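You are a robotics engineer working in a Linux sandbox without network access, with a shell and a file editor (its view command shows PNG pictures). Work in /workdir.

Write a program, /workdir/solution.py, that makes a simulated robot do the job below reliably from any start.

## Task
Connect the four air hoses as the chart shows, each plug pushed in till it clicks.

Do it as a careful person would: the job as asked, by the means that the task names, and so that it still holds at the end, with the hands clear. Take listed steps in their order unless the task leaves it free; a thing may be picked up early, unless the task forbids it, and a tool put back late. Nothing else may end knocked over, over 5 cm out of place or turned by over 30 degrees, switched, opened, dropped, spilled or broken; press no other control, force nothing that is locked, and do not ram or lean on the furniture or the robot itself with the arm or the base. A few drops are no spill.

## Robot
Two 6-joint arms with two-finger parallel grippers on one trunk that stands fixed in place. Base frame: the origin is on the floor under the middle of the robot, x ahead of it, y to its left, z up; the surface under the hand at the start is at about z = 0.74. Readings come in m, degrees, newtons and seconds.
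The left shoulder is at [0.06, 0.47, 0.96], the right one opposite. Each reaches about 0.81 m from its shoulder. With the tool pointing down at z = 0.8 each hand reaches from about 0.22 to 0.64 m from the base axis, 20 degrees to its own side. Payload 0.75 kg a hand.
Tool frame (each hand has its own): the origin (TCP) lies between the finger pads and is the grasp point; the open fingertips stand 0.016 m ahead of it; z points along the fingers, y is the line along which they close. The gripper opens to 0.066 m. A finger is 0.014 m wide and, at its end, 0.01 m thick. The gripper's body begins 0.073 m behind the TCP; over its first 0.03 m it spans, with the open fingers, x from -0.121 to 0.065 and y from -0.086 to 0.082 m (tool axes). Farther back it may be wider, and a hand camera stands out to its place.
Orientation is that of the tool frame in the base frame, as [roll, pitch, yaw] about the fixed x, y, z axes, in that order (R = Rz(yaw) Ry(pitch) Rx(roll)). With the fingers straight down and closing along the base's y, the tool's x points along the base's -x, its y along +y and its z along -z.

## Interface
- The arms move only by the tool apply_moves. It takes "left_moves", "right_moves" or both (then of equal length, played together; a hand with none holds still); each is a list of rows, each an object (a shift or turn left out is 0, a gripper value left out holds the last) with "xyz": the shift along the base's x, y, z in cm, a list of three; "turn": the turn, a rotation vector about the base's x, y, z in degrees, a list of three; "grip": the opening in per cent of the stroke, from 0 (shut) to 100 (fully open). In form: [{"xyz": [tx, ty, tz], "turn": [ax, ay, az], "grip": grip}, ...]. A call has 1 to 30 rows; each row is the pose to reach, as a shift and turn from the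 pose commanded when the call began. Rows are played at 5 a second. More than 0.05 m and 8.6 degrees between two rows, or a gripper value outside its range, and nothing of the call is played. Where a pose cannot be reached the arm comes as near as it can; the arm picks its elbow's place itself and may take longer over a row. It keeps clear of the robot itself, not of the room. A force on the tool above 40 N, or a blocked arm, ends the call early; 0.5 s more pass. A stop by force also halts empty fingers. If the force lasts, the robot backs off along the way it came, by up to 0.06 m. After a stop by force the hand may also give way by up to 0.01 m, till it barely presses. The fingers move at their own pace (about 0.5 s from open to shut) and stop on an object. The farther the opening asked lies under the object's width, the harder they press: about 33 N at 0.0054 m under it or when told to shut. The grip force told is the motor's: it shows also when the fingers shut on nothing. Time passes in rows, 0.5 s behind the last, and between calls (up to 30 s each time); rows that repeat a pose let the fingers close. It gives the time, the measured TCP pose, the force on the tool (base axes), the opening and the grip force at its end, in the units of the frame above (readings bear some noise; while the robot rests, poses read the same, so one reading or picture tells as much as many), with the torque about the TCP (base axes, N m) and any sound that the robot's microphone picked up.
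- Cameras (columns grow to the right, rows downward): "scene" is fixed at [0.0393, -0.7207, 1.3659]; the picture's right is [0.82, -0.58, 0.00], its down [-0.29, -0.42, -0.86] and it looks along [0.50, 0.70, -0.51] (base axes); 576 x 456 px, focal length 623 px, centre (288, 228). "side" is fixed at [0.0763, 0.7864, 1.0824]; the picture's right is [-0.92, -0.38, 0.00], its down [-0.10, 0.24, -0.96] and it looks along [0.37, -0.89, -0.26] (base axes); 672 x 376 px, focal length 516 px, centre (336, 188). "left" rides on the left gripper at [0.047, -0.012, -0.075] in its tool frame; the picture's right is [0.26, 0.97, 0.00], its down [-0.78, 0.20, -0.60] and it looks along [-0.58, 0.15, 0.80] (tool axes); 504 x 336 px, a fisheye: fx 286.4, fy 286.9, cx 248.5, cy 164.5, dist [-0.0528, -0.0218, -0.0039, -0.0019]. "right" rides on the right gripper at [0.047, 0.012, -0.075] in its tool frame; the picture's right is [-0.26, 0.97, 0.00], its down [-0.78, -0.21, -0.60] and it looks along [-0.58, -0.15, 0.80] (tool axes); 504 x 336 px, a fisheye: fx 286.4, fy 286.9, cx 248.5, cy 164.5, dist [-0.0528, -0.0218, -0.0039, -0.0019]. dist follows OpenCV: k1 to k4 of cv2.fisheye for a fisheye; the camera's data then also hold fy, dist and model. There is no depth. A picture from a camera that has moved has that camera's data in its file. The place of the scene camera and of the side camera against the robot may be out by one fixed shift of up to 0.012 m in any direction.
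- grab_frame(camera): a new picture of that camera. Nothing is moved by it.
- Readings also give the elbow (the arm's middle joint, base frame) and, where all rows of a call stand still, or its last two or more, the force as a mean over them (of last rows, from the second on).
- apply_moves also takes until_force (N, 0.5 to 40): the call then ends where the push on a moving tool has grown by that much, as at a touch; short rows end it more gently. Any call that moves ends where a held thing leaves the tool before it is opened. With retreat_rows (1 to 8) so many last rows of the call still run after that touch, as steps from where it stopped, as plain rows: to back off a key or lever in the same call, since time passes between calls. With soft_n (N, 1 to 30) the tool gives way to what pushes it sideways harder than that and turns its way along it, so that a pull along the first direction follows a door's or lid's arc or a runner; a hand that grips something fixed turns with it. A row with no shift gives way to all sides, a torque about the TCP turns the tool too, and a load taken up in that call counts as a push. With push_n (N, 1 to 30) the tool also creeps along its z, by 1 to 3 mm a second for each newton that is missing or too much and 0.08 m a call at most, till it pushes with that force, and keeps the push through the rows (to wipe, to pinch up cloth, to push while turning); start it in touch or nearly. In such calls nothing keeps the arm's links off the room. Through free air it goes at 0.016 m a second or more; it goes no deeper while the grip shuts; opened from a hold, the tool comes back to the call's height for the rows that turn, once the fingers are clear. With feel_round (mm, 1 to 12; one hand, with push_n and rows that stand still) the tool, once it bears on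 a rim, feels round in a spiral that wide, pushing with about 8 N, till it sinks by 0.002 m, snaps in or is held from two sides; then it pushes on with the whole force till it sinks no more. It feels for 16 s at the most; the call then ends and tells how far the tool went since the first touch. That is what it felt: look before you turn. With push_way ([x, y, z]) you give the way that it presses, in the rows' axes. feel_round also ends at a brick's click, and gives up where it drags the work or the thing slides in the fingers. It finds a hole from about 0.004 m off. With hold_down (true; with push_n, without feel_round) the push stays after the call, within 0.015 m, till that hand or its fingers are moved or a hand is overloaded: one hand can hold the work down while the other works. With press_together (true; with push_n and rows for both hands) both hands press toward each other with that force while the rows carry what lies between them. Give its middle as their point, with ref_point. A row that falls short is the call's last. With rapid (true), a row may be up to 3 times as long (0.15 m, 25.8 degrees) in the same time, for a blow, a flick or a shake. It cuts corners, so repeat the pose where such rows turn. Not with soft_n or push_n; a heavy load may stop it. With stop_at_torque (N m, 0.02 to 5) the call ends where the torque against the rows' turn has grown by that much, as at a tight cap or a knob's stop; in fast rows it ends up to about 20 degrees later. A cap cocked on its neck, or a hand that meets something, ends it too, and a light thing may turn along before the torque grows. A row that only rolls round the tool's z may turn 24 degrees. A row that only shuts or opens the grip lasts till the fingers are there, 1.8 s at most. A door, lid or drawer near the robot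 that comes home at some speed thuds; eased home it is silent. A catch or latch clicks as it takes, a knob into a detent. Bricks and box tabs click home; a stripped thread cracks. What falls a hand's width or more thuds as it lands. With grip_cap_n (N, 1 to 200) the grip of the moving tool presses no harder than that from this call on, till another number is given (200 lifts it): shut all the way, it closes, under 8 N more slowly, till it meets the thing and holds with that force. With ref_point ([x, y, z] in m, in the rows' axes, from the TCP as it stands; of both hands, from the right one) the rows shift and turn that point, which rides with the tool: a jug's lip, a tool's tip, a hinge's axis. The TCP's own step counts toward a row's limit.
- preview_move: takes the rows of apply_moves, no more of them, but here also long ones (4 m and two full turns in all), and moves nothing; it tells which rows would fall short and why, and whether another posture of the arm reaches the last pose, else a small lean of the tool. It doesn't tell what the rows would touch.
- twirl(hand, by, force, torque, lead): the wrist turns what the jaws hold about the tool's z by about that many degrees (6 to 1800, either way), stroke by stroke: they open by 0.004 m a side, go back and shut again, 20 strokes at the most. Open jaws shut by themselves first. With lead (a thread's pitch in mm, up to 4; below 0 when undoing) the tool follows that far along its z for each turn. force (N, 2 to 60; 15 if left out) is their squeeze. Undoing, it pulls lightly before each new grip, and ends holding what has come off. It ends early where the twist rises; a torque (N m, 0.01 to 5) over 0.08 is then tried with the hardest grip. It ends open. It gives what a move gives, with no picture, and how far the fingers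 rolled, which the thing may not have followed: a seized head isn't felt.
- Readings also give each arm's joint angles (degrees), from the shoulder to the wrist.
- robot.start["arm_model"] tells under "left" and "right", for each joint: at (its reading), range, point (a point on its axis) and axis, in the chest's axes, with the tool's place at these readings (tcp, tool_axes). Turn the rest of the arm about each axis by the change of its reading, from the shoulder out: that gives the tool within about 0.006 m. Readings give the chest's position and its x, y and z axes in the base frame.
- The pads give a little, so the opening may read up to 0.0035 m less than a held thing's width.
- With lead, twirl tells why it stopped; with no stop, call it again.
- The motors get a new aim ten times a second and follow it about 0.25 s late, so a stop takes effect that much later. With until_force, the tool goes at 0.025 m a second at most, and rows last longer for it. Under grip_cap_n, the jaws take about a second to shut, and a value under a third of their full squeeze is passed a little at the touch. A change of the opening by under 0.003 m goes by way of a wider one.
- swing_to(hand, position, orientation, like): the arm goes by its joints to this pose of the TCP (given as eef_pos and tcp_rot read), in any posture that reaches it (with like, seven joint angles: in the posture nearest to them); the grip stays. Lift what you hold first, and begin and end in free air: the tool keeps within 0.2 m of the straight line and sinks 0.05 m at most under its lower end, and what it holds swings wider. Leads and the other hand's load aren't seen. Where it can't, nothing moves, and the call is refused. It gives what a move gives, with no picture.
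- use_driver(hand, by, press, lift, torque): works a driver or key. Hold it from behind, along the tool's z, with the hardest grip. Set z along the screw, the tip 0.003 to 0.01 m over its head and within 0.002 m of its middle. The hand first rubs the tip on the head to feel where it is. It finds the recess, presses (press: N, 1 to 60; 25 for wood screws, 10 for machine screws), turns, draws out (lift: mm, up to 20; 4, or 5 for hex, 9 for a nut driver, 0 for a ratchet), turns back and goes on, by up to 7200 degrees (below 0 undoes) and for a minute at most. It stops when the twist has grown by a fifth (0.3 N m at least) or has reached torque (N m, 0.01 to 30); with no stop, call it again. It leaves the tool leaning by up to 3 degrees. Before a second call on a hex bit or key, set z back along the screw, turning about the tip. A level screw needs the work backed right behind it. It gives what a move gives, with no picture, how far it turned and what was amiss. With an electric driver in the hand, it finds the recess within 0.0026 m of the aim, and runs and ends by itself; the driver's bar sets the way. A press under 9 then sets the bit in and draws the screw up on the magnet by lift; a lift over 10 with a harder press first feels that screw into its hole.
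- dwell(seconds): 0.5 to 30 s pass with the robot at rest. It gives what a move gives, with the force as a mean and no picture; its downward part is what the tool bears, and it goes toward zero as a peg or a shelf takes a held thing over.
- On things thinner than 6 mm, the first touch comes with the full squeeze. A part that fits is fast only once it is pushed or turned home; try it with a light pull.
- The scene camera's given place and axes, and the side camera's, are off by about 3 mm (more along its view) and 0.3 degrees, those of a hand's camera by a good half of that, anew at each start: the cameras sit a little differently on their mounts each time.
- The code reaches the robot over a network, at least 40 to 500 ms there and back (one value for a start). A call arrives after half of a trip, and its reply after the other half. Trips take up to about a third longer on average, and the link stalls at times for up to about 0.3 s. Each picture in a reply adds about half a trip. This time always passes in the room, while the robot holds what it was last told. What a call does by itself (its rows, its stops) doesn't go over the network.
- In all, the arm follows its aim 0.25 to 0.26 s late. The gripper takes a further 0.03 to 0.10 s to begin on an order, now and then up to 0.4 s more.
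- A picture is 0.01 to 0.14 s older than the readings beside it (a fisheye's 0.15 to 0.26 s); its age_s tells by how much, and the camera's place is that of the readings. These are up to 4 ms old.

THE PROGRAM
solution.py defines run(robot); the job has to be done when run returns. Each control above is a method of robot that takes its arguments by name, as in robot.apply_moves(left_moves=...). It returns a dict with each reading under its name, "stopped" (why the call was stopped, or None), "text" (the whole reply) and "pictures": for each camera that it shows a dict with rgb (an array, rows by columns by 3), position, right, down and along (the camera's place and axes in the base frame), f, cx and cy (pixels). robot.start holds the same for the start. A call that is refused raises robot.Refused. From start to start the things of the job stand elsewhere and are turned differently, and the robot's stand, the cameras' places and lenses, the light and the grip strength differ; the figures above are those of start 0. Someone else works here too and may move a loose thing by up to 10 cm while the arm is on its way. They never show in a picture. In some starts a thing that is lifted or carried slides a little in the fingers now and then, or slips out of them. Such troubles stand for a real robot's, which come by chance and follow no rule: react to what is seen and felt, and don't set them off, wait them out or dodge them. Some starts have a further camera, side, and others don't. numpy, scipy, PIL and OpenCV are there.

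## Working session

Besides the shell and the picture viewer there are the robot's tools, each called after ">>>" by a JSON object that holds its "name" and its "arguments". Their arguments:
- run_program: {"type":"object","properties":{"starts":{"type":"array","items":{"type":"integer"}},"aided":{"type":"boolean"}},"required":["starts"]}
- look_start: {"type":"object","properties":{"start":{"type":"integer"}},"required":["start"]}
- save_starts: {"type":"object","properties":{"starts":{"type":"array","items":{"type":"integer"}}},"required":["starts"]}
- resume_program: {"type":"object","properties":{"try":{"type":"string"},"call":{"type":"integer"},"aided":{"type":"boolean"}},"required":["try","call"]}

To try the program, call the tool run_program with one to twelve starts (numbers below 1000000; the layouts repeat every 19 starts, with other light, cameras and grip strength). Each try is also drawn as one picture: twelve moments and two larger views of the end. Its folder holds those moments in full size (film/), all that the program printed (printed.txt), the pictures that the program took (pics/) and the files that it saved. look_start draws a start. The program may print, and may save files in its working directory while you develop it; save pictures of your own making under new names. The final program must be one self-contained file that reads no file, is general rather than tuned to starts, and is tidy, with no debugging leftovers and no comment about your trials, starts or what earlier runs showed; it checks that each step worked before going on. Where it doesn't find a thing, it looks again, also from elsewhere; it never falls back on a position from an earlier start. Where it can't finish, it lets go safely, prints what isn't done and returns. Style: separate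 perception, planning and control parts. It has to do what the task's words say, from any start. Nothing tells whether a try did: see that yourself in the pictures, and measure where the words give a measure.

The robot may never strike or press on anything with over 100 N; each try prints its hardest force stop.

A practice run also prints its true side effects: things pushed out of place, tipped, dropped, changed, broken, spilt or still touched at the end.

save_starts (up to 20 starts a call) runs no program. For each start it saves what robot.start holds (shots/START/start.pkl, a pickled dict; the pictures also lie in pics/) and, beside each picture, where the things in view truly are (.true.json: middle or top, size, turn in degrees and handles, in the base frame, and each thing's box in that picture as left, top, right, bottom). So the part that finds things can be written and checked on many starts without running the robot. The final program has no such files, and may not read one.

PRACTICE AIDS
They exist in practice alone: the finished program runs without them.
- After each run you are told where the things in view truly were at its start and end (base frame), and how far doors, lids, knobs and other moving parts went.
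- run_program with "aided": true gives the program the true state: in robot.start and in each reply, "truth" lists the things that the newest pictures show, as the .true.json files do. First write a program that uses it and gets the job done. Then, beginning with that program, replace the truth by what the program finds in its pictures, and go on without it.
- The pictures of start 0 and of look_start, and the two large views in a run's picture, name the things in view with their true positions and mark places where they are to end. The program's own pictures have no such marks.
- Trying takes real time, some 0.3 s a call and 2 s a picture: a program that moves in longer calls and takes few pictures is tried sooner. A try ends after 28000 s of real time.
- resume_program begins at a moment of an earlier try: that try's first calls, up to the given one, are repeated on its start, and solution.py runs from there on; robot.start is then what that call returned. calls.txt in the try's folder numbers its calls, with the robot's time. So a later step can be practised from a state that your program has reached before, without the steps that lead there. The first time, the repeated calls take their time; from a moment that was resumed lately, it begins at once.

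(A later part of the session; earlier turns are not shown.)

```bash
cd /workdir && cat src/p4_planning.py src/p5_control.py
```

```text
# ======================================================================================
# Planning
# ======================================================================================

NIPPLE_LENGTH = PLUG_TIP - BARREL_HALF
STAND_OFF = NIPPLE_LENGTH + 0.03
CARRY_Z = TABLE_Z + 0.085
HOVER = 0.065
PLATFORM = np.array([[(-0.5, -0.7, 0.0), (0.17, 0.7, 0.835)]])
CHART_ZONE = np.array([[(0.085, -0.6, -0.04), (0.4, 0.6, 0.3)]])


def box_edges(low, high, spacing=0.009):
    """Points along the twelve edges of a box."""
    axes = [np.linspace(a, b, int((b - a) / spacing) + 2) for a, b in zip(low, high)]
    points = np.array(list(itertools.product(*axes)))
    return points[((points == low) | (points == high)).sum(axis=1) >= 2]


HAND_POINTS = np.vstack([box_edges(low, high) for low, high in HAND_BOXES])


@functools.lru_cache(maxsize=32)
def finger_points(opening):
    sections = [finger_sections(opening, side) for side in (-1, 1)]
    return np.vstack([np.linspace(a, b, 5).reshape(-1, 3) for finger in sections
                      for a, b in zip(finger, finger[1:])])


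def gap_to_boxes(points, boxes):
    outside = np.maximum(boxes[:, 0] - points[:, None], points[:, None] - boxes[:, 1])
    return np.sqrt((np.maximum(outside, 0) ** 2).sum(axis=2).min())


def backed(tool, length):
    """The tool drawn back along its fingers."""
    return moved(tool, -length * tool[:3, 2])


def patch(x_range, y_range):
    """Points that cover a rectangle in a plug's level plane."""
    xs, ys = np.meshgrid(np.arange(*x_range, 0.002), np.arange(*y_range, 0.002))
    return np.c_[xs.ravel(), ys.ravel(), np.zeros(xs.size)]


def squared(held):
    """A held plug's pose as the flat pads leave it: in their middle plane, with flats toward them."""
    return frame(turn(Y, np.arctan2(-held[2, 0], held[0, 0])), held[:3, 3] * (1, 0, 1))


@dataclass
class Grasp:
    hand: str
    tool: np.ndarray
    opening: float
    held: np.ndarray
    square: bool
    crowding: float
    cost: float


@dataclass
class Step:
    """Take this plug; then put it into the port or, if that can't be done at once, on the spot."""
    plug: Plug
    port: int
    grasp: Grasp
    spot: np.ndarray


class Planner:
    def __init__(self, calibration, bench):
        self.calibration, self.bench = calibration, bench
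        self.setbacks = []
        self.handed_over = None
        self.manners = sorted(
            (abs(lean - 28) / 20 + (abs(roll) / 9) ** 1.5 + (abs(skew) / 14) ** 1.5 + 2 * (skew != 0),
             *np.radians([lean, roll, skew]))
            for lean in (28, 35, 22, 16) for roll in (0, 7, -7, 14, -14, 21, -21, 28, -28)
            for skew in (0, 15, -15, 30, -30, 45, -45))

    # --- reach and clearance ---

    def reaches(self, hand, tool):
        """Whether the arm has this pose well inside its range, neither stretched nor at a straight wrist."""
        joints = self.calibration.joints(hand, tool)
        limits = self.calibration.chains[hand].limits + np.radians([2.5, -2.5])
        _, _, elbow, forearm, bend, _ = np.degrees(joints)
        return (np.all((joints > limits[:, 0]) & (joints < limits[:, 1]))
                and elbow > 36 and bend > 13 and abs(forearm) < 125)

    def clearance(self, tool, opening, ignored=None):
        """How far the hand stays from the fixture, the chart, the robot's platform and the plugs."""
        fingers, body = carry(tool, finger_points(opening)), carry(tool, HAND_POINTS)
        points = np.vstack([fingers, body])
        local = carry(inverse(self.calibration.fixture), points)
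        boxes = [FIXTURE_BOXES, CHART_ZONE] + [
            [[(-0.04, PORT_Y[port] - 0.008, -0.008), (0, PORT_Y[port] + 0.008, 0.008)]]
            for port in self.bench.home if port != ignored]
        gaps = [gap_to_boxes(local, np.vstack(boxes)), gap_to_boxes(points, PLATFORM),
                body[:, 2].min() - TABLE_Z - 0.018]
        for plug in self.bench.loose:
            if plug is not ignored and distance(plug.pose, tool) < 0.09:
                gaps.append(0.002 + gap_to_boxes(carry(inverse(plug.pose), fingers), np.array(
                    [[(PLUG_TAIL, -0.008, -0.008), (PLUG_TIP - 0.004, 0.008, 0.008)]])))
        return min(gaps)

    def route(self, hand, start, goal, opening, load=None):
        """Joint readings to pass between two tool poses, as low as is clear; None if no way is."""
        for rise in (0, 0.03, 0.06, 0.1, 0.15):
            level = max(start[2, 3], goal[2, 3]) + rise
            poses = [start, goal]
            if rise:
                poses[1:1] = [moved(pose, (level - pose[2, 3]) * Z) for pose in (start, goal)]
            path = [self.calibration.joints(hand, pose) for pose in poses]
            tools = [self.calibration.tool(hand, joints) for first, second in zip(path, path[1:])
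                     for joints in np.linspace(first, second, 12)]
            needed = min(0.015, 0.8 * min(self.clearance(pose, opening) for pose in (start, goal)))
            if all(self.clearance(tool, opening) >= needed
                   and tool[2, 3] > min(start[2, 3], goal[2, 3], TABLE_Z + 0.08) - 0.012
                   and (load is None or self._load_is_clear(tool @ load)) for tool in tools):
                return path[1:]
        return None

    def _load_is_clear(self, plug):
        points = carry(inverse(self.calibration.fixture) @ plug, np.vstack([BARREL, NIPPLE]))
        return gap_to_boxes(points, FIXTURE_BOXES) > 0.006

    # --- grasps ---

    def grasps(self, hand, pose, plug):
        """The feasible grasps of a plug that lies at pose, the easiest manners first."""
        for cost, lean, roll, skew in self.manners:
            axes = tool_axes(heading(pose) + skew, lean, roll)
            for opening, rise, extra in ((0.031, 0.001, 0), (0.024, 0.001, 0.6), (0.028, 0.0045, 1.2)):
                tool = frame(axes, carry(pose, (-0.002, 0, 0)) - 0.009 * axes[:, 2])
                lowest = carry(tool, finger_points(opening))[:, 2].min()
                tool = backed(tool, max(0, TABLE_Z + rise - lowest) / -axes[2, 2])
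                if not (self.reaches(hand, tool) and self.reaches(hand, backed(tool, HOVER))):
                    break
                if min(self.clearance(backed(tool, back), opening, plug) for back in (0, 0.03)) < 0.004:
                    continue
                side = patch((-0.015, 0.01), (0.0105, opening / 2 + 0.005))
                clutter = self.bench.clutter(carry(pose, np.vstack([side, side * (1, -1, 1)])))
                crowding = min(8, 60 * clutter) * (1 if rise < 0.004 else 0.5)
                yield Grasp(hand, tool, opening, squared(inverse(tool) @ pose),
                            skew == 0 and abs(roll) < np.radians(15), crowding, cost + extra + crowding), cost

    def best_grasp(self, hand, pose, plug, like=None):
        """The easiest grasp; one in the manner of like is kept unless another is clearly better."""
        best = None
        for grasp, floor in self.grasps(hand, pose, plug):
            if best and floor >= best.cost:
                break
            if like and np.linalg.norm(twist_between(like.tool, grasp.tool)[3:]) > 0.09:
                grasp.cost += 0.7
            grasp.cost += sum(3 for tool in self.setbacks
                              if np.abs(twist_between(tool, grasp.tool) / ([0.002] * 3 + [0.06] * 3)).max() < 1)
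            if best is None or grasp.cost < best.cost:
                best = grasp
        return best

    # --- insertions ---

    def inserting_pose(self, port, held, roll, gap):
        """The tool's pose that holds the plug on the port's axis, rolled about it."""
        upright = held @ frame(turn(X, 0 if held[1, 1] > 0 else np.pi))
        return port_pose(self.calibration.fixture, port, gap, roll) @ inverse(upright)

    def inserting_roll(self, hand, port, held):
        """The least roll of the hand with which it can put this plug into the port, or None."""
        for roll in np.radians([0, 8, -8, 16, -16, 24, -24]):
            poses = [self.inserting_pose(port, held, roll, gap) for gap in (-0.004, 0, STAND_OFF)]
            if (all(self.reaches(hand, pose) for pose in poses)
                    and self.reaches(hand, moved(poses[2], 0.045 * Z))
                    and min(self.clearance(pose, 0.026) for pose in (poses[1], backed(poses[1], 0.02))) > 0.003):
                return roll
        return None

    # --- handing over by way of the table ---

    def best_spot(self, plug, port, hand, held, firm):
        """Where this hand lays the plug down for a hand to take it squarely and put it into the port.

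        A plug that isn't firmly held is only moved clear, and turned as little as may be."""
        others = [colour for colour in COLOURS if colour != plug.colour]
        anchor = self._other_end(plug)
        target = port_pose(self.calibration.fixture, port)
        takers = [taker for taker in HANDS if self.inserting_roll(taker, port, USUAL_HOLD) is not None]
        if firm:
            ys, yaws = np.arange(-0.3, 0.301, 0.02), np.radians([-50, -25, 0, 25, 50])
        else:
            ys = plug.pose[1, 3] + np.arange(-0.1, 0.101, 0.02)
            yaws = heading(plug.pose) + np.radians([-50, -25, 0, 25, 50])
        candidates = []
        for x, y, yaw in itertools.product(np.arange(0.3, target[0, 3] - 0.06, 0.02), ys, yaws):
            spot = lying_pose(x, y, yaw)
            tail = carry(spot, (-0.06, 0, 0))
            if np.linalg.norm(tail - anchor) > HOSE_LENGTH - 0.13 or any(
                    other is not plug and distance(other.pose, spot) < 0.055 for other in self.bench.loose):
                continue
            swing = np.arccos(np.clip(spot[:3, 0] @ plug.pose[:3, 0], -1, 1))
            cost = (6 * distance(spot, plug.pose) + (6 * distance(spot, target) if firm else swing)
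                    + 0.3 * abs(yaw) + 80 * self.bench.clutter(carry(spot, SPOT_CORE), others)
                    + 20 * self.bench.clutter(carry(spot, SPOT_SURROUND), others)
                    + sum(2 for tool in self.setbacks if distance(tool, spot) < 0.03))
            candidates.append((cost, x, y, yaw))
        for _, *place in sorted(candidates):
            spot = lying_pose(*place)
            tool = laying_pose(spot, held)
            if (self.reaches(hand, tool) and self.reaches(hand, moved(tool, 0.07 * Z))
                    and self.clearance(tool, 0.03, plug) > 0.012
                    and any(self._takes_easily(taker, spot, plug) for taker in (takers if firm else [hand]))):
                return spot
        return None

    def _takes_easily(self, hand, spot, plug):
        """Whether the usual grasp is open to this hand even if the plug comes to lie a little off."""
        offsets = ((0.012, 0, 0), (0, -0.012 * SIDE[hand], 0), (0, 0, 0.2), (0, 0, -0.2))
        tools = [laying_pose(lying_pose(*(np.r_[spot[:2, 3], heading(spot)] + offset)), USUAL_HOLD)
                 for offset in offsets]
        return all(self.reaches(hand, tool) and self.reaches(hand, backed(tool, HOVER))
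                   and self.clearance(tool, 0.031, plug) > 0.005 for tool in tools)

    def _other_end(self, plug):
        for port, colour in self.bench.home.items():
            if colour == plug.colour:
                return carry(port_pose(self.calibration.fixture, port), (-0.05, 0, 0))
        for other in self.bench.loose:
            if other is not plug and other.colour == plug.colour:
                return carry(other.pose, (-0.15, 0, 0))
        return carry(plug.pose, (-0.15, 0, 0))

    # --- the order of work ---

    def ports_for(self, wiring):
        """Each loose plug with its port; the two ends of a hose keep their sides, so that it doesn't curl."""
        for colour, ports in wiring.items():
            plugs = [plug for plug in self.bench.loose if plug.colour == colour]
            free = sorted(port for port in ports if port not in self.bench.home)
            leftward = np.cross(Z, sum(plug.pose[:3, 0] for plug in plugs) + 0.01 * X)
            yield from zip(sorted(plugs, key=lambda plug: -plug.pose[:3, 3] @ leftward), free)

    def next_step(self, wiring):
        """The plug to take next: those in easy grasp first, and those that hoses would later cover."""
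        options = []
        for plug, port in self.ports_for(wiring):
            for hand in HANDS:
                grasp = self.best_grasp(hand, plug.pose, plug)
                if grasp is None:
                    continue
                roll = self.inserting_roll(hand, port, grasp.held) if grasp.square else None
                effort = grasp.cost + (3 if roll is None else 3 * abs(roll))
                options.append((self._patience(plug, port) + grasp.crowding + 0.05 * effort,
                                Step(plug, port, grasp, None), roll))
        for _, step, roll in sorted(options, key=lambda option: option[0]):
            if roll is None:
                step.spot = self.best_spot(step.plug, step.port, step.grasp.hand, step.grasp.held,
                                           step.grasp.square)
            if roll is not None or step.spot is not None:
                return step
        return None

    def _patience(self, plug, port):
        """How well a plug can wait: the nearer to the fixture, the sooner a hose will cover it."""
        if plug is self.handed_over:
            return -10
        return (25 * (self.calibration.fixture[0, 3] - plug.pose[0, 3]) + (4 if port in VALVE_PORTS else 0)
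                + sum(1.5 for tool in self.setbacks if distance(tool, plug.pose) < 0.03))


def laying_pose(spot, held):
    """The tool's pose, not rolled, that has the held plug lie on the spot."""
    return spot @ inverse(held @ frame(turn(X, 0 if held[1, 1] > 0 else np.pi)))


USUAL_HOLD = inverse(frame(tool_axes(0, np.radians(28)))) @ frame(position=(0.007, 0, -0.01))
SPOT_CORE = patch((-0.024, 0.026), (-0.022, 0.023))
SPOT_SURROUND = patch((-0.06, 0.036), (-0.034, 0.035))[::3]


# ======================================================================================
# Control
# ======================================================================================

class Setback(Exception):
    """A step that didn't work and may be tried again."""


class Link:
    """The robot and its latest readings."""

    def __init__(self, robot):
        self.robot, self.readings = robot, robot.start

    def move(self, hand, rows, **options):
        self.readings = self.robot.apply_moves(**{hand + "_moves": rows}, **options)
        return self.readings

    def read_pose(self, hand):
        rotation = Rotation.from_euler("xyz", self.readings[hand + "_tcp_rot"], degrees=True)
        return frame(rotation.as_matrix(), self.readings[hand + "_eef_pos"])


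class Arm:
    """Moves one arm to true poses. Friction holds each joint short of its aim, so the aim leads
    by what the joint lacked when it last went the same way."""

    FRICTION = np.radians([0.25, 0.65, 0.55, 0.28, 0.28, 0.28])
    STILL = np.radians([0.03, 0.04, 0.05, 0.1, 0.08, 0.15])

    def __init__(self, hand, link, calibration):
        self.hand, self.link, self.calibration = hand, link, calibration
        self.chain = calibration.chains[hand]
        self.lead = {1: self.FRICTION.copy(), -1: -self.FRICTION}
        self.aim = self.joints

    @property
    def joints(self):
        return self.chain.solve(self.link.read_pose(self.hand))

    @property
    def tool(self):
        return self.calibration.tool(self.hand, self.joints)

    @property
    def opening(self):
        return self.link.readings[self.hand + "_width"]

    @property
    def force(self):
        return np.array(self.link.readings[self.hand + "_wrist_force"])

    def follow(self, path, pace=0.03, opening=None, **options):
        """Go through these joint readings. Returns why the move was stopped, or None."""
        start = joints = self.joints
        aims, ways = [self.aim], np.zeros(6)
        for goal in path:
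            moving = np.abs(goal - joints) > self.STILL
            ways = np.where(moving, np.sign(goal - joints), ways)
            joints = np.where(moving, goal, joints)
            aims.append(np.where(moving, goal + np.where(ways > 0, self.lead[1], self.lead[-1]), aims[-1]))
        steps = self._steps(aims, pace)
        for first in range(0, len(steps), 28):
            stopped = self._play(steps[first:first + 28], opening, options)
            if stopped:
                return stopped
        self._learn(ways, np.abs(self.joints - start).max() > np.radians(5))
        return None

    def _steps(self, aims, pace):
        """The aims with enough others between them for rows of the given length."""
        steps = []
        for first, second in zip(aims, aims[1:]):
            poses = [self.chain.forward(joints) for joints in np.linspace(first, second, 9)]
            twists = np.array([twist_between(a, b) for a, b in zip(poses, poses[1:])]).reshape(-1, 2, 3)
            shift, angle = 8 * np.linalg.norm(twists, axis=2).max(axis=0)
            count = max(shift / pace, angle / np.radians(7.5), np.abs(second - first).max() / np.radians(12))
            steps += list(np.linspace(first, second, int(count) + 2)[1:])
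        return steps

    def _play(self, steps, opening, options):
        origin, rows = self.chain.forward(self.aim), []
        for joints in steps + steps[-1:]:
            shift, rotation = twist_between(origin, self.chain.forward(joints)).reshape(2, 3) @ origin[:3, :3].T
            rows.append({"xyz": (100 * shift).tolist(), "turn": np.degrees(rotation).tolist()})
        if opening is not None:
            rows[0]["grip"] = 100 * opening / FULL_OPENING
        stopped = self.link.move(self.hand, rows, **options)["stopped"]
        self.aim = steps[-1]
        if stopped:
            self.forget_aim()
        return stopped

    def _learn(self, ways, far):
        lack = self.aim - self.joints
        for way in (1, -1):
            change = np.where(ways == way, lack - self.lead[way], 0)
            self.lead[way] = self.lead[way] + change
            self.lead[-way] = self.lead[-way] + (0.7 * change if far else 0)
        for way in (1, -1):
            width = np.clip(self.lead[1] - self.lead[-1], 0.8 * self.FRICTION, 3 * self.FRICTION)
            self.lead[-way] = np.where(ways == way, self.lead[way] - way * width, self.lead[-way])

    def forget_aim(self):
        """After the robot has changed its aim by itself, take it to be where the arm is."""
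        self.aim = self.joints + (self.lead[1] + self.lead[-1]) / 2

    def line(self, goal, pace=0.012, **options):
        """Go straight to a true pose."""
        start = self.tool
        twist = twist_between(start, goal)
        count = int(max(np.linalg.norm(twist[:3]) / pace, np.linalg.norm(twist[3:]) / 0.08)) + 1
        path = [self.calibration.joints(self.hand, twisted(start, share * twist))
                for share in np.linspace(0, 1, count + 1)[1:]]
        return self.follow(path, pace=0.04, **options)

    def miss(self, goal, point):
        """How far a point in the tool's frame is from where the goal has it."""
        return carry(self.tool, point) - carry(goal, point)

    def settle(self, goal, allowed, point=(0, 0, 0.01), tries=5):
        """Correct until the point is within allowed (x, y, z) of its place; returns whether it is."""
        for _ in range(tries):
            if np.all(np.abs(self.miss(goal, point)) <= allowed):
                return True
            if self.line(goal):
                return False
        return np.all(np.abs(self.miss(goal, point)) <= allowed)

    def grip(self, opening):
        self.link.move(self.hand, [{"grip": 100 * opening / FULL_OPENING}] * 2)


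class Eyes:
    """Takes pictures with the hand cameras and keeps calibration and bench up to date."""

    def __init__(self, link, calibration, bench):
        self.link, self.calibration, self.bench = link, calibration, bench

    def picture(self, arm):
        data = self.link.robot.grab_frame(camera=arm.hand)["pictures"][arm.hand]
        return Picture(data, arm.tool @ self.calibration.mount(arm.hand), arm.tool, arm.opening)

    def locate(self, arm, picture, taken=()):
        """Calibrate on the fixture in the picture; returns its pose as seen there, or None."""
        fixture, spread = self.calibration.fixture, self.calibration.spread(arm.hand, arm.joints)
        doubt, start = np.sqrt(np.diag(spread)[:3].max()), None
        if doubt > 0.003 and not self.bench.home:
            start = match_rings(picture, fixture, spread, 5 if doubt > 0.012 else 2)
            if start is None:
                return None
        fit = fit_face(picture, fixture, 4 * spread, [*self.bench.home, *taken], start)
        if fit is None or fit.edges < 25 or fit.support < 0.6:
            return None
        seen = inverse(picture.camera) @ fit.pose
        self.calibration.add_view(arm.hand, arm.joints, seen, fit.information)
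        picture.tool, picture.camera = arm.tool, arm.tool @ self.calibration.mount(arm.hand)
        return picture.camera @ seen

    def look(self, arm):
        """Look at the table with an empty hand; returns the plugs seen."""
        picture = self.picture(arm)
        self.locate(arm, picture)
        if self.calibration.count(arm.hand) < 2:
            return []
        return self.bench.update(picture, self.calibration.fixture)

    def look_at_held(self, arm, colour, expected):
        """The held plug's pose in the tool's frame, and the fixture's as seen past it (or None)."""
        picture = self.picture(arm)
        held = find_held_plug(picture, colour, expected, arm.opening)
        if held is None:
            raise Setback(f"the {colour} plug isn't between the fingers")
        for part in (BARREL, NIPPLE):
            picture.hidden |= grown(picture.silhouette(carry(picture.tool @ held, part)), 3)
        return held, self.locate(arm, picture)


class Hands:
    """The arms' skills: going places, picking, laying down and inserting."""

    def __init__(self, link, calibration, bench, planner, eyes):
        self.link, self.calibration, self.bench, self.planner, self.eyes = link, calibration, bench, planner, eyes
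        self.arms = {hand: Arm(hand, link, calibration) for hand in HANDS}

    def go(self, arm, goal, opening=None, load=None):
        widest = round(max(arm.opening, opening or 0), 3)
        path = self.planner.route(arm.hand, arm.tool, goal, widest, load)
        if path is None:
            raise Setback("there is no clear way for the hand")
        stopped = arm.follow(path, pace=0.04 if load is None else 0.02, opening=opening)
        if stopped:
            raise Setback(f"the {arm.hand} arm was stopped: {stopped}")

    def park(self, hand):
        arm, pose = self.arms[hand], look_out(hand, *PARKED)
        if distance(arm.tool, pose) > 0.03:
            self.go(arm, pose, FULL_OPENING)

    def take_turn(self, hand):
        """This hand's arm, with the other one out of its way."""
        self.park(HANDS[1 - HANDS.index(hand)])
        return self.arms[hand]

    def pick(self, plug, grasp):
        """Take the plug off the table; returns the grasp as made and the plug's pose in the hand."""
        arm = self.take_turn(grasp.hand)
        self.go(arm, backed(grasp.tool, HOVER), 0.04)
        for back in (HOVER, 0.02):
            grasp = self._regard(arm, plug, grasp, back)
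            arm.line(backed(grasp.tool, back * 0.02 / HOVER if back == HOVER else 0.002), opening=grasp.opening)
        arm.settle(grasp.tool, (0.0015, 0.0015, 0.0012), tries=3)
        expected = squared(inverse(arm.tool) @ plug.pose)
        arm.grip(0)
        self.bench.fresh.clear()
        if not 0.0135 < arm.opening < (0.0175 if grasp.square else 0.026):
            raise Setback(f"the fingers closed to {1000 * arm.opening:.1f} mm, not on the {plug.colour} plug")
        arm.line(moved(arm.tool, 0.03 * Z), pace=0.008)
        held, _ = self.eyes.look_at_held(arm, plug.colour, expected)
        return grasp, held

    def _regard(self, arm, plug, grasp, back):
        """Look at the plug from just behind its grasp, and follow it if it lies elsewhere."""
        for _ in range(3):
            if plug not in self.eyes.look(arm):
                raise Setback(f"the {plug.colour} plug isn't where it was")
            grasp = self.planner.best_grasp(arm.hand, plug.pose, plug, like=grasp)
            if grasp is None:
                raise Setback(f"the {plug.colour} plug can't be grasped as it lies")
            twist = twist_between(arm.tool, backed(grasp.tool, back))
            if np.linalg.norm(twist[:2]) < 0.15 * back + 0.002 and np.linalg.norm(twist[3:]) < 0.15:
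                break
            self.go(arm, backed(grasp.tool, back))
        return grasp

    def lay_down(self, arm, plug, spot, held):
        held = squared(held)
        tool = laying_pose(spot, held)
        lowest = carry(tool, finger_points(0.02))[:, 2].min()
        tool = moved(tool, max(0.0005, TABLE_Z + 0.001 - lowest) * Z)
        self._carry(arm, moved(tool, 0.03 * Z), held, min(CARRY_Z, TABLE_Z + 0.04 + 0.3 * distance(arm.tool, tool)))
        arm.line(moved(tool, 0.002 * Z), pace=0.008)
        arm.settle(tool, (0.01, 0.01, 0.0015), tries=2)
        plug.pose = arm.tool @ held
        plug.pose = lying_pose(*plug.pose[:2, 3], heading(plug.pose))
        self.let_go(arm)

    def _carry(self, arm, goal, held, height):
        """Lift the plug to this height, take it across and lower it to the goal."""
        over = [moved(pose, max(0, height - (pose @ held)[2, 3]) * Z) for pose in (arm.tool, goal)]
        for pose in over + [goal]:
            if distance(arm.tool, pose) > 0.01 or pose is goal:
                self.go(arm, pose, load=held)
            if arm.opening < 0.013:
                raise Setback("the plug slipped out of the fingers")

    def let_go(self, arm):
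        arm.grip(0.026)
        arm.line(backed(arm.tool, 0.045))

    def insert(self, arm, colour, port, held):
        roll = self.planner.inserting_roll(arm.hand, port, squared(held))

        def pose(gap):
            return moved(self.planner.inserting_pose(port, held, roll, gap), shift)

        shift = np.zeros(3)
        self._carry(arm, pose(STAND_OFF + 0.012), held, CARRY_Z)
        for gap in (STAND_OFF, NIPPLE_LENGTH + 0.012, NIPPLE_LENGTH + 0.004):
            arm.line(pose(gap))
            arm.settle(pose(gap), (0.003, 0.0007, 0.0007), carry(held, PLUG_TIP * X))
            held, seen = self.eyes.look_at_held(arm, colour, squared(held))
            if seen is not None:
                shift = (port_pose(seen, port) - port_pose(self.calibration.fixture, port))[:3, 3]
            print("   align", gap, "shift", shift * 1000, "tip miss", arm.miss(pose(gap), carry(held, PLUG_TIP * X)) * 1000)
        arm.settle(pose(gap), (0.003, 0.0007, 0.0007), carry(held, PLUG_TIP * X))
        for gap in np.arange(NIPPLE_LENGTH, -0.012, -0.003):
            path = [self.calibration.joints(arm.hand, pose(gap))]
            lead = {way: value.copy() for way, value in arm.lead.items()}
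            arm.aim, before = arm.aim, arm.joints
            step = path[0] - self.calibration.joints(arm.hand, pose(gap + 0.003))
            arm._play([path[0] + np.where(step > 0, lead[1], lead[-1])], None, {})
            text = self.link.readings["text"]
            print("   push", round(gap * 1000, 1), "tip", arm.miss(pose(0), carry(held, PLUG_TIP * X)) * 1000, "F", arm.force,
                  self.link.readings["stopped"], [line for line in text.split("\n") if "sound" in line or "click" in line or "heard" in line])
            if "click" in text or self.link.readings["stopped"]:
                print(text)
                break
        held, seen = self.eyes.look_at_held(arm, colour, squared(held))
        print("   end tip", arm.miss(pose(0), carry(held, PLUG_TIP * X)) * 1000)
        arm.line(arm.tool)
        self.let_go(arm)
```

```bash
cd /workdir && cat src/p6_job.py src/dev.py; cat solution.py | tail -150
```

```text
# ======================================================================================
# Job
# ======================================================================================

PARKED = (0.27, 0.29, 1.02, 12)
OVERVIEWS = ((0.33, 0.1, 1.0, 38), (0.33, -0.02, 1.0, 38), (0.33, 0.2, 1.02, 38), (0.37, 0.08, 0.97, 42))
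LOOK_OUTS = ((0.3, 0.1, 1.0, 14), PARKED, (0.24, 0.12, 1.0, 2), (0.34, 0.18, 0.97, 24),
             (0.24, 0.3, 1.0, 2), (0.34, 0.32, 0.97, 24), (0.33, 0.0, 0.95, 24))


def look_out(hand, x, y, z, lean):
    return frame(tool_axes(0, np.radians(lean)), (x, SIDE[hand] * y, z))


def calibration_poses(hand, fixture):
    """Poses that show the fixture's face from near by and from several sides."""
    side = SIDE[hand]
    for back, y, z, yaw, lean, roll in ((0.15, 0.14, 0.93, 0, 32, 0), (0.11, 0.12, 0.86, 30, 30, 0),
                                        (0.12, 0.1, 0.85, -75, 25, 15), (0.09, 0.17, 0.85, -40, 25, -10),
                                        (0.08, 0.06, 0.84, 0, 30, -15), (0.08, 0.23, 0.83, 0, 32, 5)):
        place = (fixture[0, 3] - back, side * max(0.02, y + side * fixture[1, 3]), z)
        yield frame(tool_axes(*np.radians([side * yaw, lean, side * roll])), place)


class Job:
    def __init__(self, robot):
        self.link = Link(robot)
        start = robot.start
        chest = frame(nearest_rotation(np.array(start["chest axes"]).T), start["chest position"])
        chains = {hand: Chain(start["arm_model"][hand], chest) for hand in HANDS}
        mounts = {}
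        for hand in HANDS:
            data = start["pictures"][hand]
            axes = nearest_rotation(np.array([data["right"], data["down"], data["along"]]).T)
            mounts[hand] = inverse(self.link.read_pose(hand)) @ frame(axes, data["position"])
        self.calibration, self.bench = Calibration(chains, mounts), Bench()
        self.planner = Planner(self.calibration, self.bench)
        self.eyes = Eyes(self.link, self.calibration, self.bench)
        self.hands = Hands(self.link, self.calibration, self.bench, self.planner, self.eyes)
        self.wiring = {"yellow": (2, 6), "green": (3, 7), "blue": (4, 0), "red": (5, 1)}

    def calibrate(self, hand):
        arm = self.hands.take_turn(hand)
        for place in OVERVIEWS:
            self.hands.go(arm, look_out(hand, *place), FULL_OPENING)
            self.eyes.look(arm)
            if self.calibration.count(hand):
                break
        for pose in calibration_poses(hand, self.calibration.fixture):
            if self.planner.reaches(hand, pose) and self.planner.clearance(pose, FULL_OPENING) > 0.025:
                self.hands.go(arm, pose)
                self.eyes.look(arm)

    def survey(self, first):
        """Look over the table until all loose plugs are seen, the given hand first."""
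        order = (first, HANDS[1 - HANDS.index(first)])
        views = [(order[0], LOOK_OUTS[0]), (order[1], PARKED)]
        views += [(hand, place) for hand in order for place in LOOK_OUTS if (hand, place) not in views]
        for hand, place in views:
            arm = self.hands.arms[hand] if place is PARKED else self.hands.take_turn(hand)
            if distance(arm.tool, look_out(hand, *place)) > 0.03:
                self.hands.go(arm, look_out(hand, *place), FULL_OPENING)
            self.eyes.look(arm)
            if self.bench.accounted_for():
                return

    def work(self, step):
        plug, arm = step.plug, self.hands.arms[step.grasp.hand]
        self.planner.handed_over = None
        grasp, held = self.hands.pick(plug, step.grasp)
        if grasp.square and self.planner.inserting_roll(arm.hand, step.port, squared(held)) is not None:
            self.hands.insert(arm, plug.colour, step.port, held)
            self.bench.loose.remove(plug)
            self.bench.home[step.port] = plug.colour
        else:
            spot = self.planner.best_spot(plug, step.port, arm.hand, squared(held), grasp.square)
            self.hands.lay_down(arm, plug, spot, held)
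            self.planner.handed_over = plug

    def run(self):
        for hand in HANDS:
            self.calibrate(hand)
        hand = HANDS[-1]
        self.bench.fresh.clear()
        for _ in range(STEPS):
            self.survey(hand)
            step = self.planner.next_step(self.wiring)
            if step is None:
                break
            hand = step.grasp.hand
            try:
                self.work(step)
            except Setback as setback:
                print("setback:", setback)
                self.planner.setbacks.append(step.grasp.tool)
                self.hands.let_go(self.hands.arms[hand])
                self.bench.fresh.clear()
        for hand in HANDS:
            self.hands.park(hand)


STEPS = 3


def run(robot):
    Job(robot).run()


# ---- development wrapper (not part of the final program) ----
import pickle, time, traceback
np.set_printoptions(precision=2, suppress=True, linewidth=200)
LOG = []
class _Rec:
    def __init__(s, r): s._r = r; s.start = r.start; s.Refused = r.Refused; s.n = 0; LOG.append(('start', {}, r.start))
    def __getattr__(s, k):
        f = getattr(s._r, k)
        def g(**a):
            s.n += 1; r = f(**a); LOG.append((k, a, r)); return r
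        return g
def _pose(T): 
    return '(%.4f %.4f %.4f) yaw %.1f pitch %.1f' % (*T[:3, 3], np.degrees(heading(T)), np.degrees(np.arcsin(T[2, 0])))
def _wrap(cls, name, after=None, before=None):
    f = getattr(cls, name)
    def g(self, *a, **k):
        if before: before(self, *a, **k)
        r = f(self, *a, **k)
        if after: after(self, r, *a, **k)
        return r
    setattr(cls, name, g)
def _n(): return len(LOG) - 1
def _follow(s, r, path, *a, **k):
    g = s.calibration.tool(s.hand, path[-1])
    print('      #%d %s t=%.0f miss' % (_n(), s.hand[0], s.link.readings['time_s']), s.miss(g, (0, 0, 0.01)) * 1000, 'dq', np.degrees(s.joints - path[-1]), 'lack', np.degrees(s.aim - s.joints), 'F', s.force, 'w', s.opening, r or '', s.link.readings.get('sound') or '')
_wrap(Arm, 'follow', _follow)
def _loc(s, r, arm, *a, **k):
    c = s.calibration
    print('    #%d locate' % _n(), arm.hand, None if r is None else twist_between(c.fixture, r) * ([1000] * 3 + [57.3] * 3), _pose(c.fixture), np.degrees(c.offsets(arm.hand)), c.values[c._block(arm.hand)][6:9] * 1000)
_wrap(Eyes, 'locate', _loc)
def _look(s, r, arm):
    print('    #%d plugs' % _n(), '; '.join('%s %.3f %.3f %.0f l%.1f' % (p.colour[0], *p.pose[:2, 3], np.degrees(heading(p.pose)), p.lead) for p in r))
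_wrap(Eyes, 'look', _look)
_wrap(Eyes, 'look_at_held', lambda s, r, arm, c, e: print('    #%d held' % _n(), _pose(r[0]), 'expected', _pose(e), 'w', arm.opening))
def _g(g): return '%s cost %.1f crowd %.1f open %.3f sq %d z' % (g.hand, g.cost, g.crowding, g.opening, g.square) + str(g.tool[:3, 2])
_wrap(Planner, 'next_step', lambda s, r, w: print('STEP', r and (r.plug.colour, _pose(r.plug.pose), 'port', r.port, _g(r.grasp), r.spot is not None and _pose(r.spot))))
_wrap(Hands, 'pick', lambda s, r, p, g: print('  PICKED', _g(r[0]), _pose(p.pose)))
_wrap(Hands, 'lay_down', None, lambda s, arm, p, spot, held: print('  LAY', _pose(spot)))
_wrap(Arm, 'grip', lambda s, r, o: print('      #%d grip' % _n(), o, s.opening, 'F', s.force, _pose(s.tool)))
_run = run
def run(robot):
    try: _run(_Rec(robot))
    except Exception: print(traceback.format_exc())
    finally:
        if not getattr(robot, 'replay', False): pickle.dump([(k, a, dict(r, pictures={c: {n: v for n, v in p.items() if n != 'rgb'} for c, p in r['pictures'].items()})) for k, a, r in LOG], open('log.pkl', 'wb'))
    """The pose shifted along the axes that it is given in."""
    return frame(pose[:3, :3], pose[:3, 3] + shift)


def twisted(pose, twist):
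    """The pose shifted and turned (rotation vector) along its own axes."""
    return pose @ frame(turn(twist[3:6], 1.0), twist[:3])


def twist_between(first, second):
    step = inverse(first) @ second
    return np.r_[step[:3, 3], Rotation.from_matrix(step[:3, :3]).as_rotvec()]


def distance(first, second):
    return np.linalg.norm(first[:3, 3] - second[:3, 3])


def heading(pose):
    return np.arctan2(pose[1, 0], pose[0, 0])


def unit(vectors):
    return vectors / np.linalg.norm(vectors, axis=-1, keepdims=True)


def nearest_rotation(matrix):
    left, _, right = np.linalg.svd(matrix)
    return left @ right


def angle_about(axis, first, second):
    return np.arctan2(np.linalg.det([axis, first, second]),
                      first @ second - (axis @ first) * (axis @ second))


def tool_axes(yaw, lean, roll=0.0):
    """Fingers down, leaning toward the heading yaw, the hand rolled about that heading."""
    return turn(Z, yaw) @ turn(X, roll) @ turn(Y, -lean) @ np.diag([-1.0, 1.0, -1.0])


def lying_pose(x, y, yaw):
    """A plug that lies flat on the table."""
    return frame(turn(Z, yaw), (x, y, TABLE_Z + BARREL_RADIUS))


def port_pose(fixture, port, gap=0.0, roll=0.0):
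    """A plug on a port's axis, its barrel this far from the face."""
    return fixture @ frame(turn(X, roll), (-BARREL_HALF - gap, PORT_Y[port], 0))


def prism(radius, start, end):
    """The corners of an eight-sided rod along x."""
    angles = np.pi / 8 + np.arange(8) * np.pi / 4
    ring = np.c_[np.zeros(8), np.cos(angles), np.sin(angles)] * radius / np.cos(np.pi / 8)
    return np.vstack([ring + start * X, ring + end * X])


BARREL = prism(BARREL_RADIUS, -BARREL_HALF, BARREL_HALF)
NIPPLE = prism(0.004, BARREL_HALF, PLUG_TIP)


def finger_sections(opening, side):
    """The four corners of each cross-section of one finger, from the tip back."""
    return np.array([[(x * half, side * (opening / 2 + y * thick), z)
                      for x, y in ((1, 0), (1, 1), (-1, 1), (-1, 0))]
                     for z, half, thick in FINGER_SECTIONS])


class Chain:
    """Kinematics of a six-joint arm with a spherical wrist."""

    JOINTS = [0, 1, 3, 4, 5, 6]

    def __init__(self, model, chest):
        angles = np.radians(model["at"])[self.JOINTS]
        self.limits = np.radians(model["range"])[self.JOINTS]
        self.axes = unit(np.array(model["axis"])[self.JOINTS]) @ chest[:3, :3].T
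        self.points = carry(chest, np.array(model["point"])[self.JOINTS])
        self.tool = chest @ frame(nearest_rotation(np.array(model["tool_axes"]).T), model["tcp"])
        self.ahead = turn(self.axes[0], -angles[0]) @ (self.points[4] - self.points[1])
        self.tool, self.axes, self.points = self.posture(-angles)
        self.wrist = carry(inverse(self.tool), self.points[4])

    def posture(self, angles):
        """The tool's pose, and each joint's axis and a point on it."""
        rotation, shift, axes, points = np.eye(3), np.zeros(3), [], []
        for axis, point, angle in zip(self.axes, self.points, angles):
            axes.append(rotation @ axis)
            points.append(rotation @ point + shift)
            rotation = rotation @ turn(axis, angle)
            shift = points[-1] - rotation @ point
        return frame(rotation, shift) @ self.tool, np.array(axes), np.array(points)

    def forward(self, angles):
        return self.posture(angles)[0]

    def solve(self, pose):
        """Joint angles for a tool pose, elbow up and wrist bent down; stretched if out of reach."""
        axes, points = self.axes, self.points
        reach = carry(pose, self.wrist) - points[1]
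        upper, fore = points[2] - points[1], points[4] - points[2]
        cosine = ((reach @ reach - upper @ upper - fore @ fore)
                  / (2 * np.linalg.norm(upper) * np.linalg.norm(fore)))
        elbow = np.arccos(np.clip(cosine, -1, 1)) - angle_about(axes[2], upper, fore)
        waist = angle_about(axes[0], self.ahead, reach)
        shoulder = angle_about(axes[1], upper + turn(axes[2], elbow) @ fore,
                               turn(axes[0], -waist) @ reach)
        arm = turn(axes[0], waist) @ turn(axes[1], shoulder) @ turn(axes[2], elbow)
        rest = arm.T @ pose[:3, :3] @ self.tool[:3, :3].T
        bend = np.arccos(np.clip(axes[5] @ rest @ axes[5], -1, 1))
        forearm = angle_about(axes[3], turn(axes[4], bend) @ axes[5], rest @ axes[5])
        rest = (turn(axes[3], forearm) @ turn(axes[4], bend)).T @ rest
        spin = angle_about(axes[5], axes[4], rest @ axes[4])
        return np.array([waist, shoulder, elbow, forearm, bend, spin])


import pickle
np.set_printoptions(precision=2, suppress=True, linewidth=200)
def rp(r, h): return frame(Rotation.from_euler('xyz', r[h + '_tcp_rot'], degrees=True).as_matrix(), r[h + '_eef_pos'])
def run(robot):
    s = robot.start; chest = frame(nearest_rotation(np.array(s['chest axes']).T), s['chest position'])
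    ch = {h: Chain(s['arm_model'][h], chest) for h in HANDS}; aim = {}; out = []
    for h in HANDS:
        r = robot.swing_to(hand=h, position=s[h + '_eef_pos'], orientation=s[h + '_tcp_rot'], like=s[h + '_joint angles'])
        aim[h] = ch[h].solve(rp(s, h)); print(r['time_s'], rp(r, h)[:3, 3] - rp(s, h)[:3, 3])
    def to(poses, tag, hold=1):
        goal = {h: ch[h].solve(poses[h]) for h in HANDS}
        n = 1 + int(max(max(distance(poses[h], ch[h].forward(aim[h])) / 0.03, np.abs(goal[h] - aim[h]).max() / 0.09, np.linalg.norm(twist_between(poses[h], ch[h].forward(aim[h]))[3:]) / 0.1) for h in HANDS))
        n = min(n, 28); rows = {}
        for h in HANDS:
            o = ch[h].forward(aim[h]); rows[h + '_moves'] = []
            for q in list(np.linspace(aim[h], goal[h], n + 1)[1:]) + [goal[h]] * hold:
                a, b = twist_between(o, ch[h].forward(q)).reshape(2, 3) @ o[:3, :3].T
                rows[h + '_moves'].append({'xyz': (100 * a).tolist(), 'turn': np.degrees(b).tolist()})
        r = robot.apply_moves(**rows)
        for h in HANDS:
            q = ch[h].solve(rp(r, h)); aim[h] = q if r['stopped'] else goal[h]
            out.append((tag, h, goal[h], q, r[h + '_joint angles'], r[h + '_wrist_force'], r['time_s']))
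        print(tag, r['time_s'], [np.degrees(o[2] - o[3]) for o in out[-2:]], r['stopped'])
    def both(x, y, z, yaw, lean, roll=0):
        return {h: frame(tool_axes(*np.radians([SIDE[h] * yaw, lean, SIDE[h] * roll])), (x, SIDE[h] * y, z)) for h in HANDS}
    to(both(0.3, 0.25, 1.0, 0, 12), 'far')
    for x, y, z, yaw, lean, roll in ((0.4, 0.28, 0.84, 0, 30, 0), (0.4, 0.12, 0.84, 0, 30, 0), (0.33, 0.16, 0.83, -60, 28, 0), (0.38, 0.22, 0.84, -85, 28, -14), (0.42, 0.12, 0.84, 10, 35, 8)):
        for k, dx in enumerate((-0.03, -0.015, -0.01, -0.005, 0, 0.005, 0.01, 0.015, 0.02)):
            to(both(x + dx, y, z, yaw, lean, roll), 'far' if k == 0 else 'x')
        to(both(x + 0.02, y, z, yaw, lean, roll), 'hold')
        for dz in (0.02, 0.04, 0.02, 0.01, 0.005, 0): to(both(x - 0.5 * dz + 0.02, y, z + dz, yaw, lean, roll), 'z')
        to(both(0.3, y + 0.05, 0.98, yaw / 2, 15), 'far')
    pickle.dump(out, open('out.pkl', 'wb'))
```

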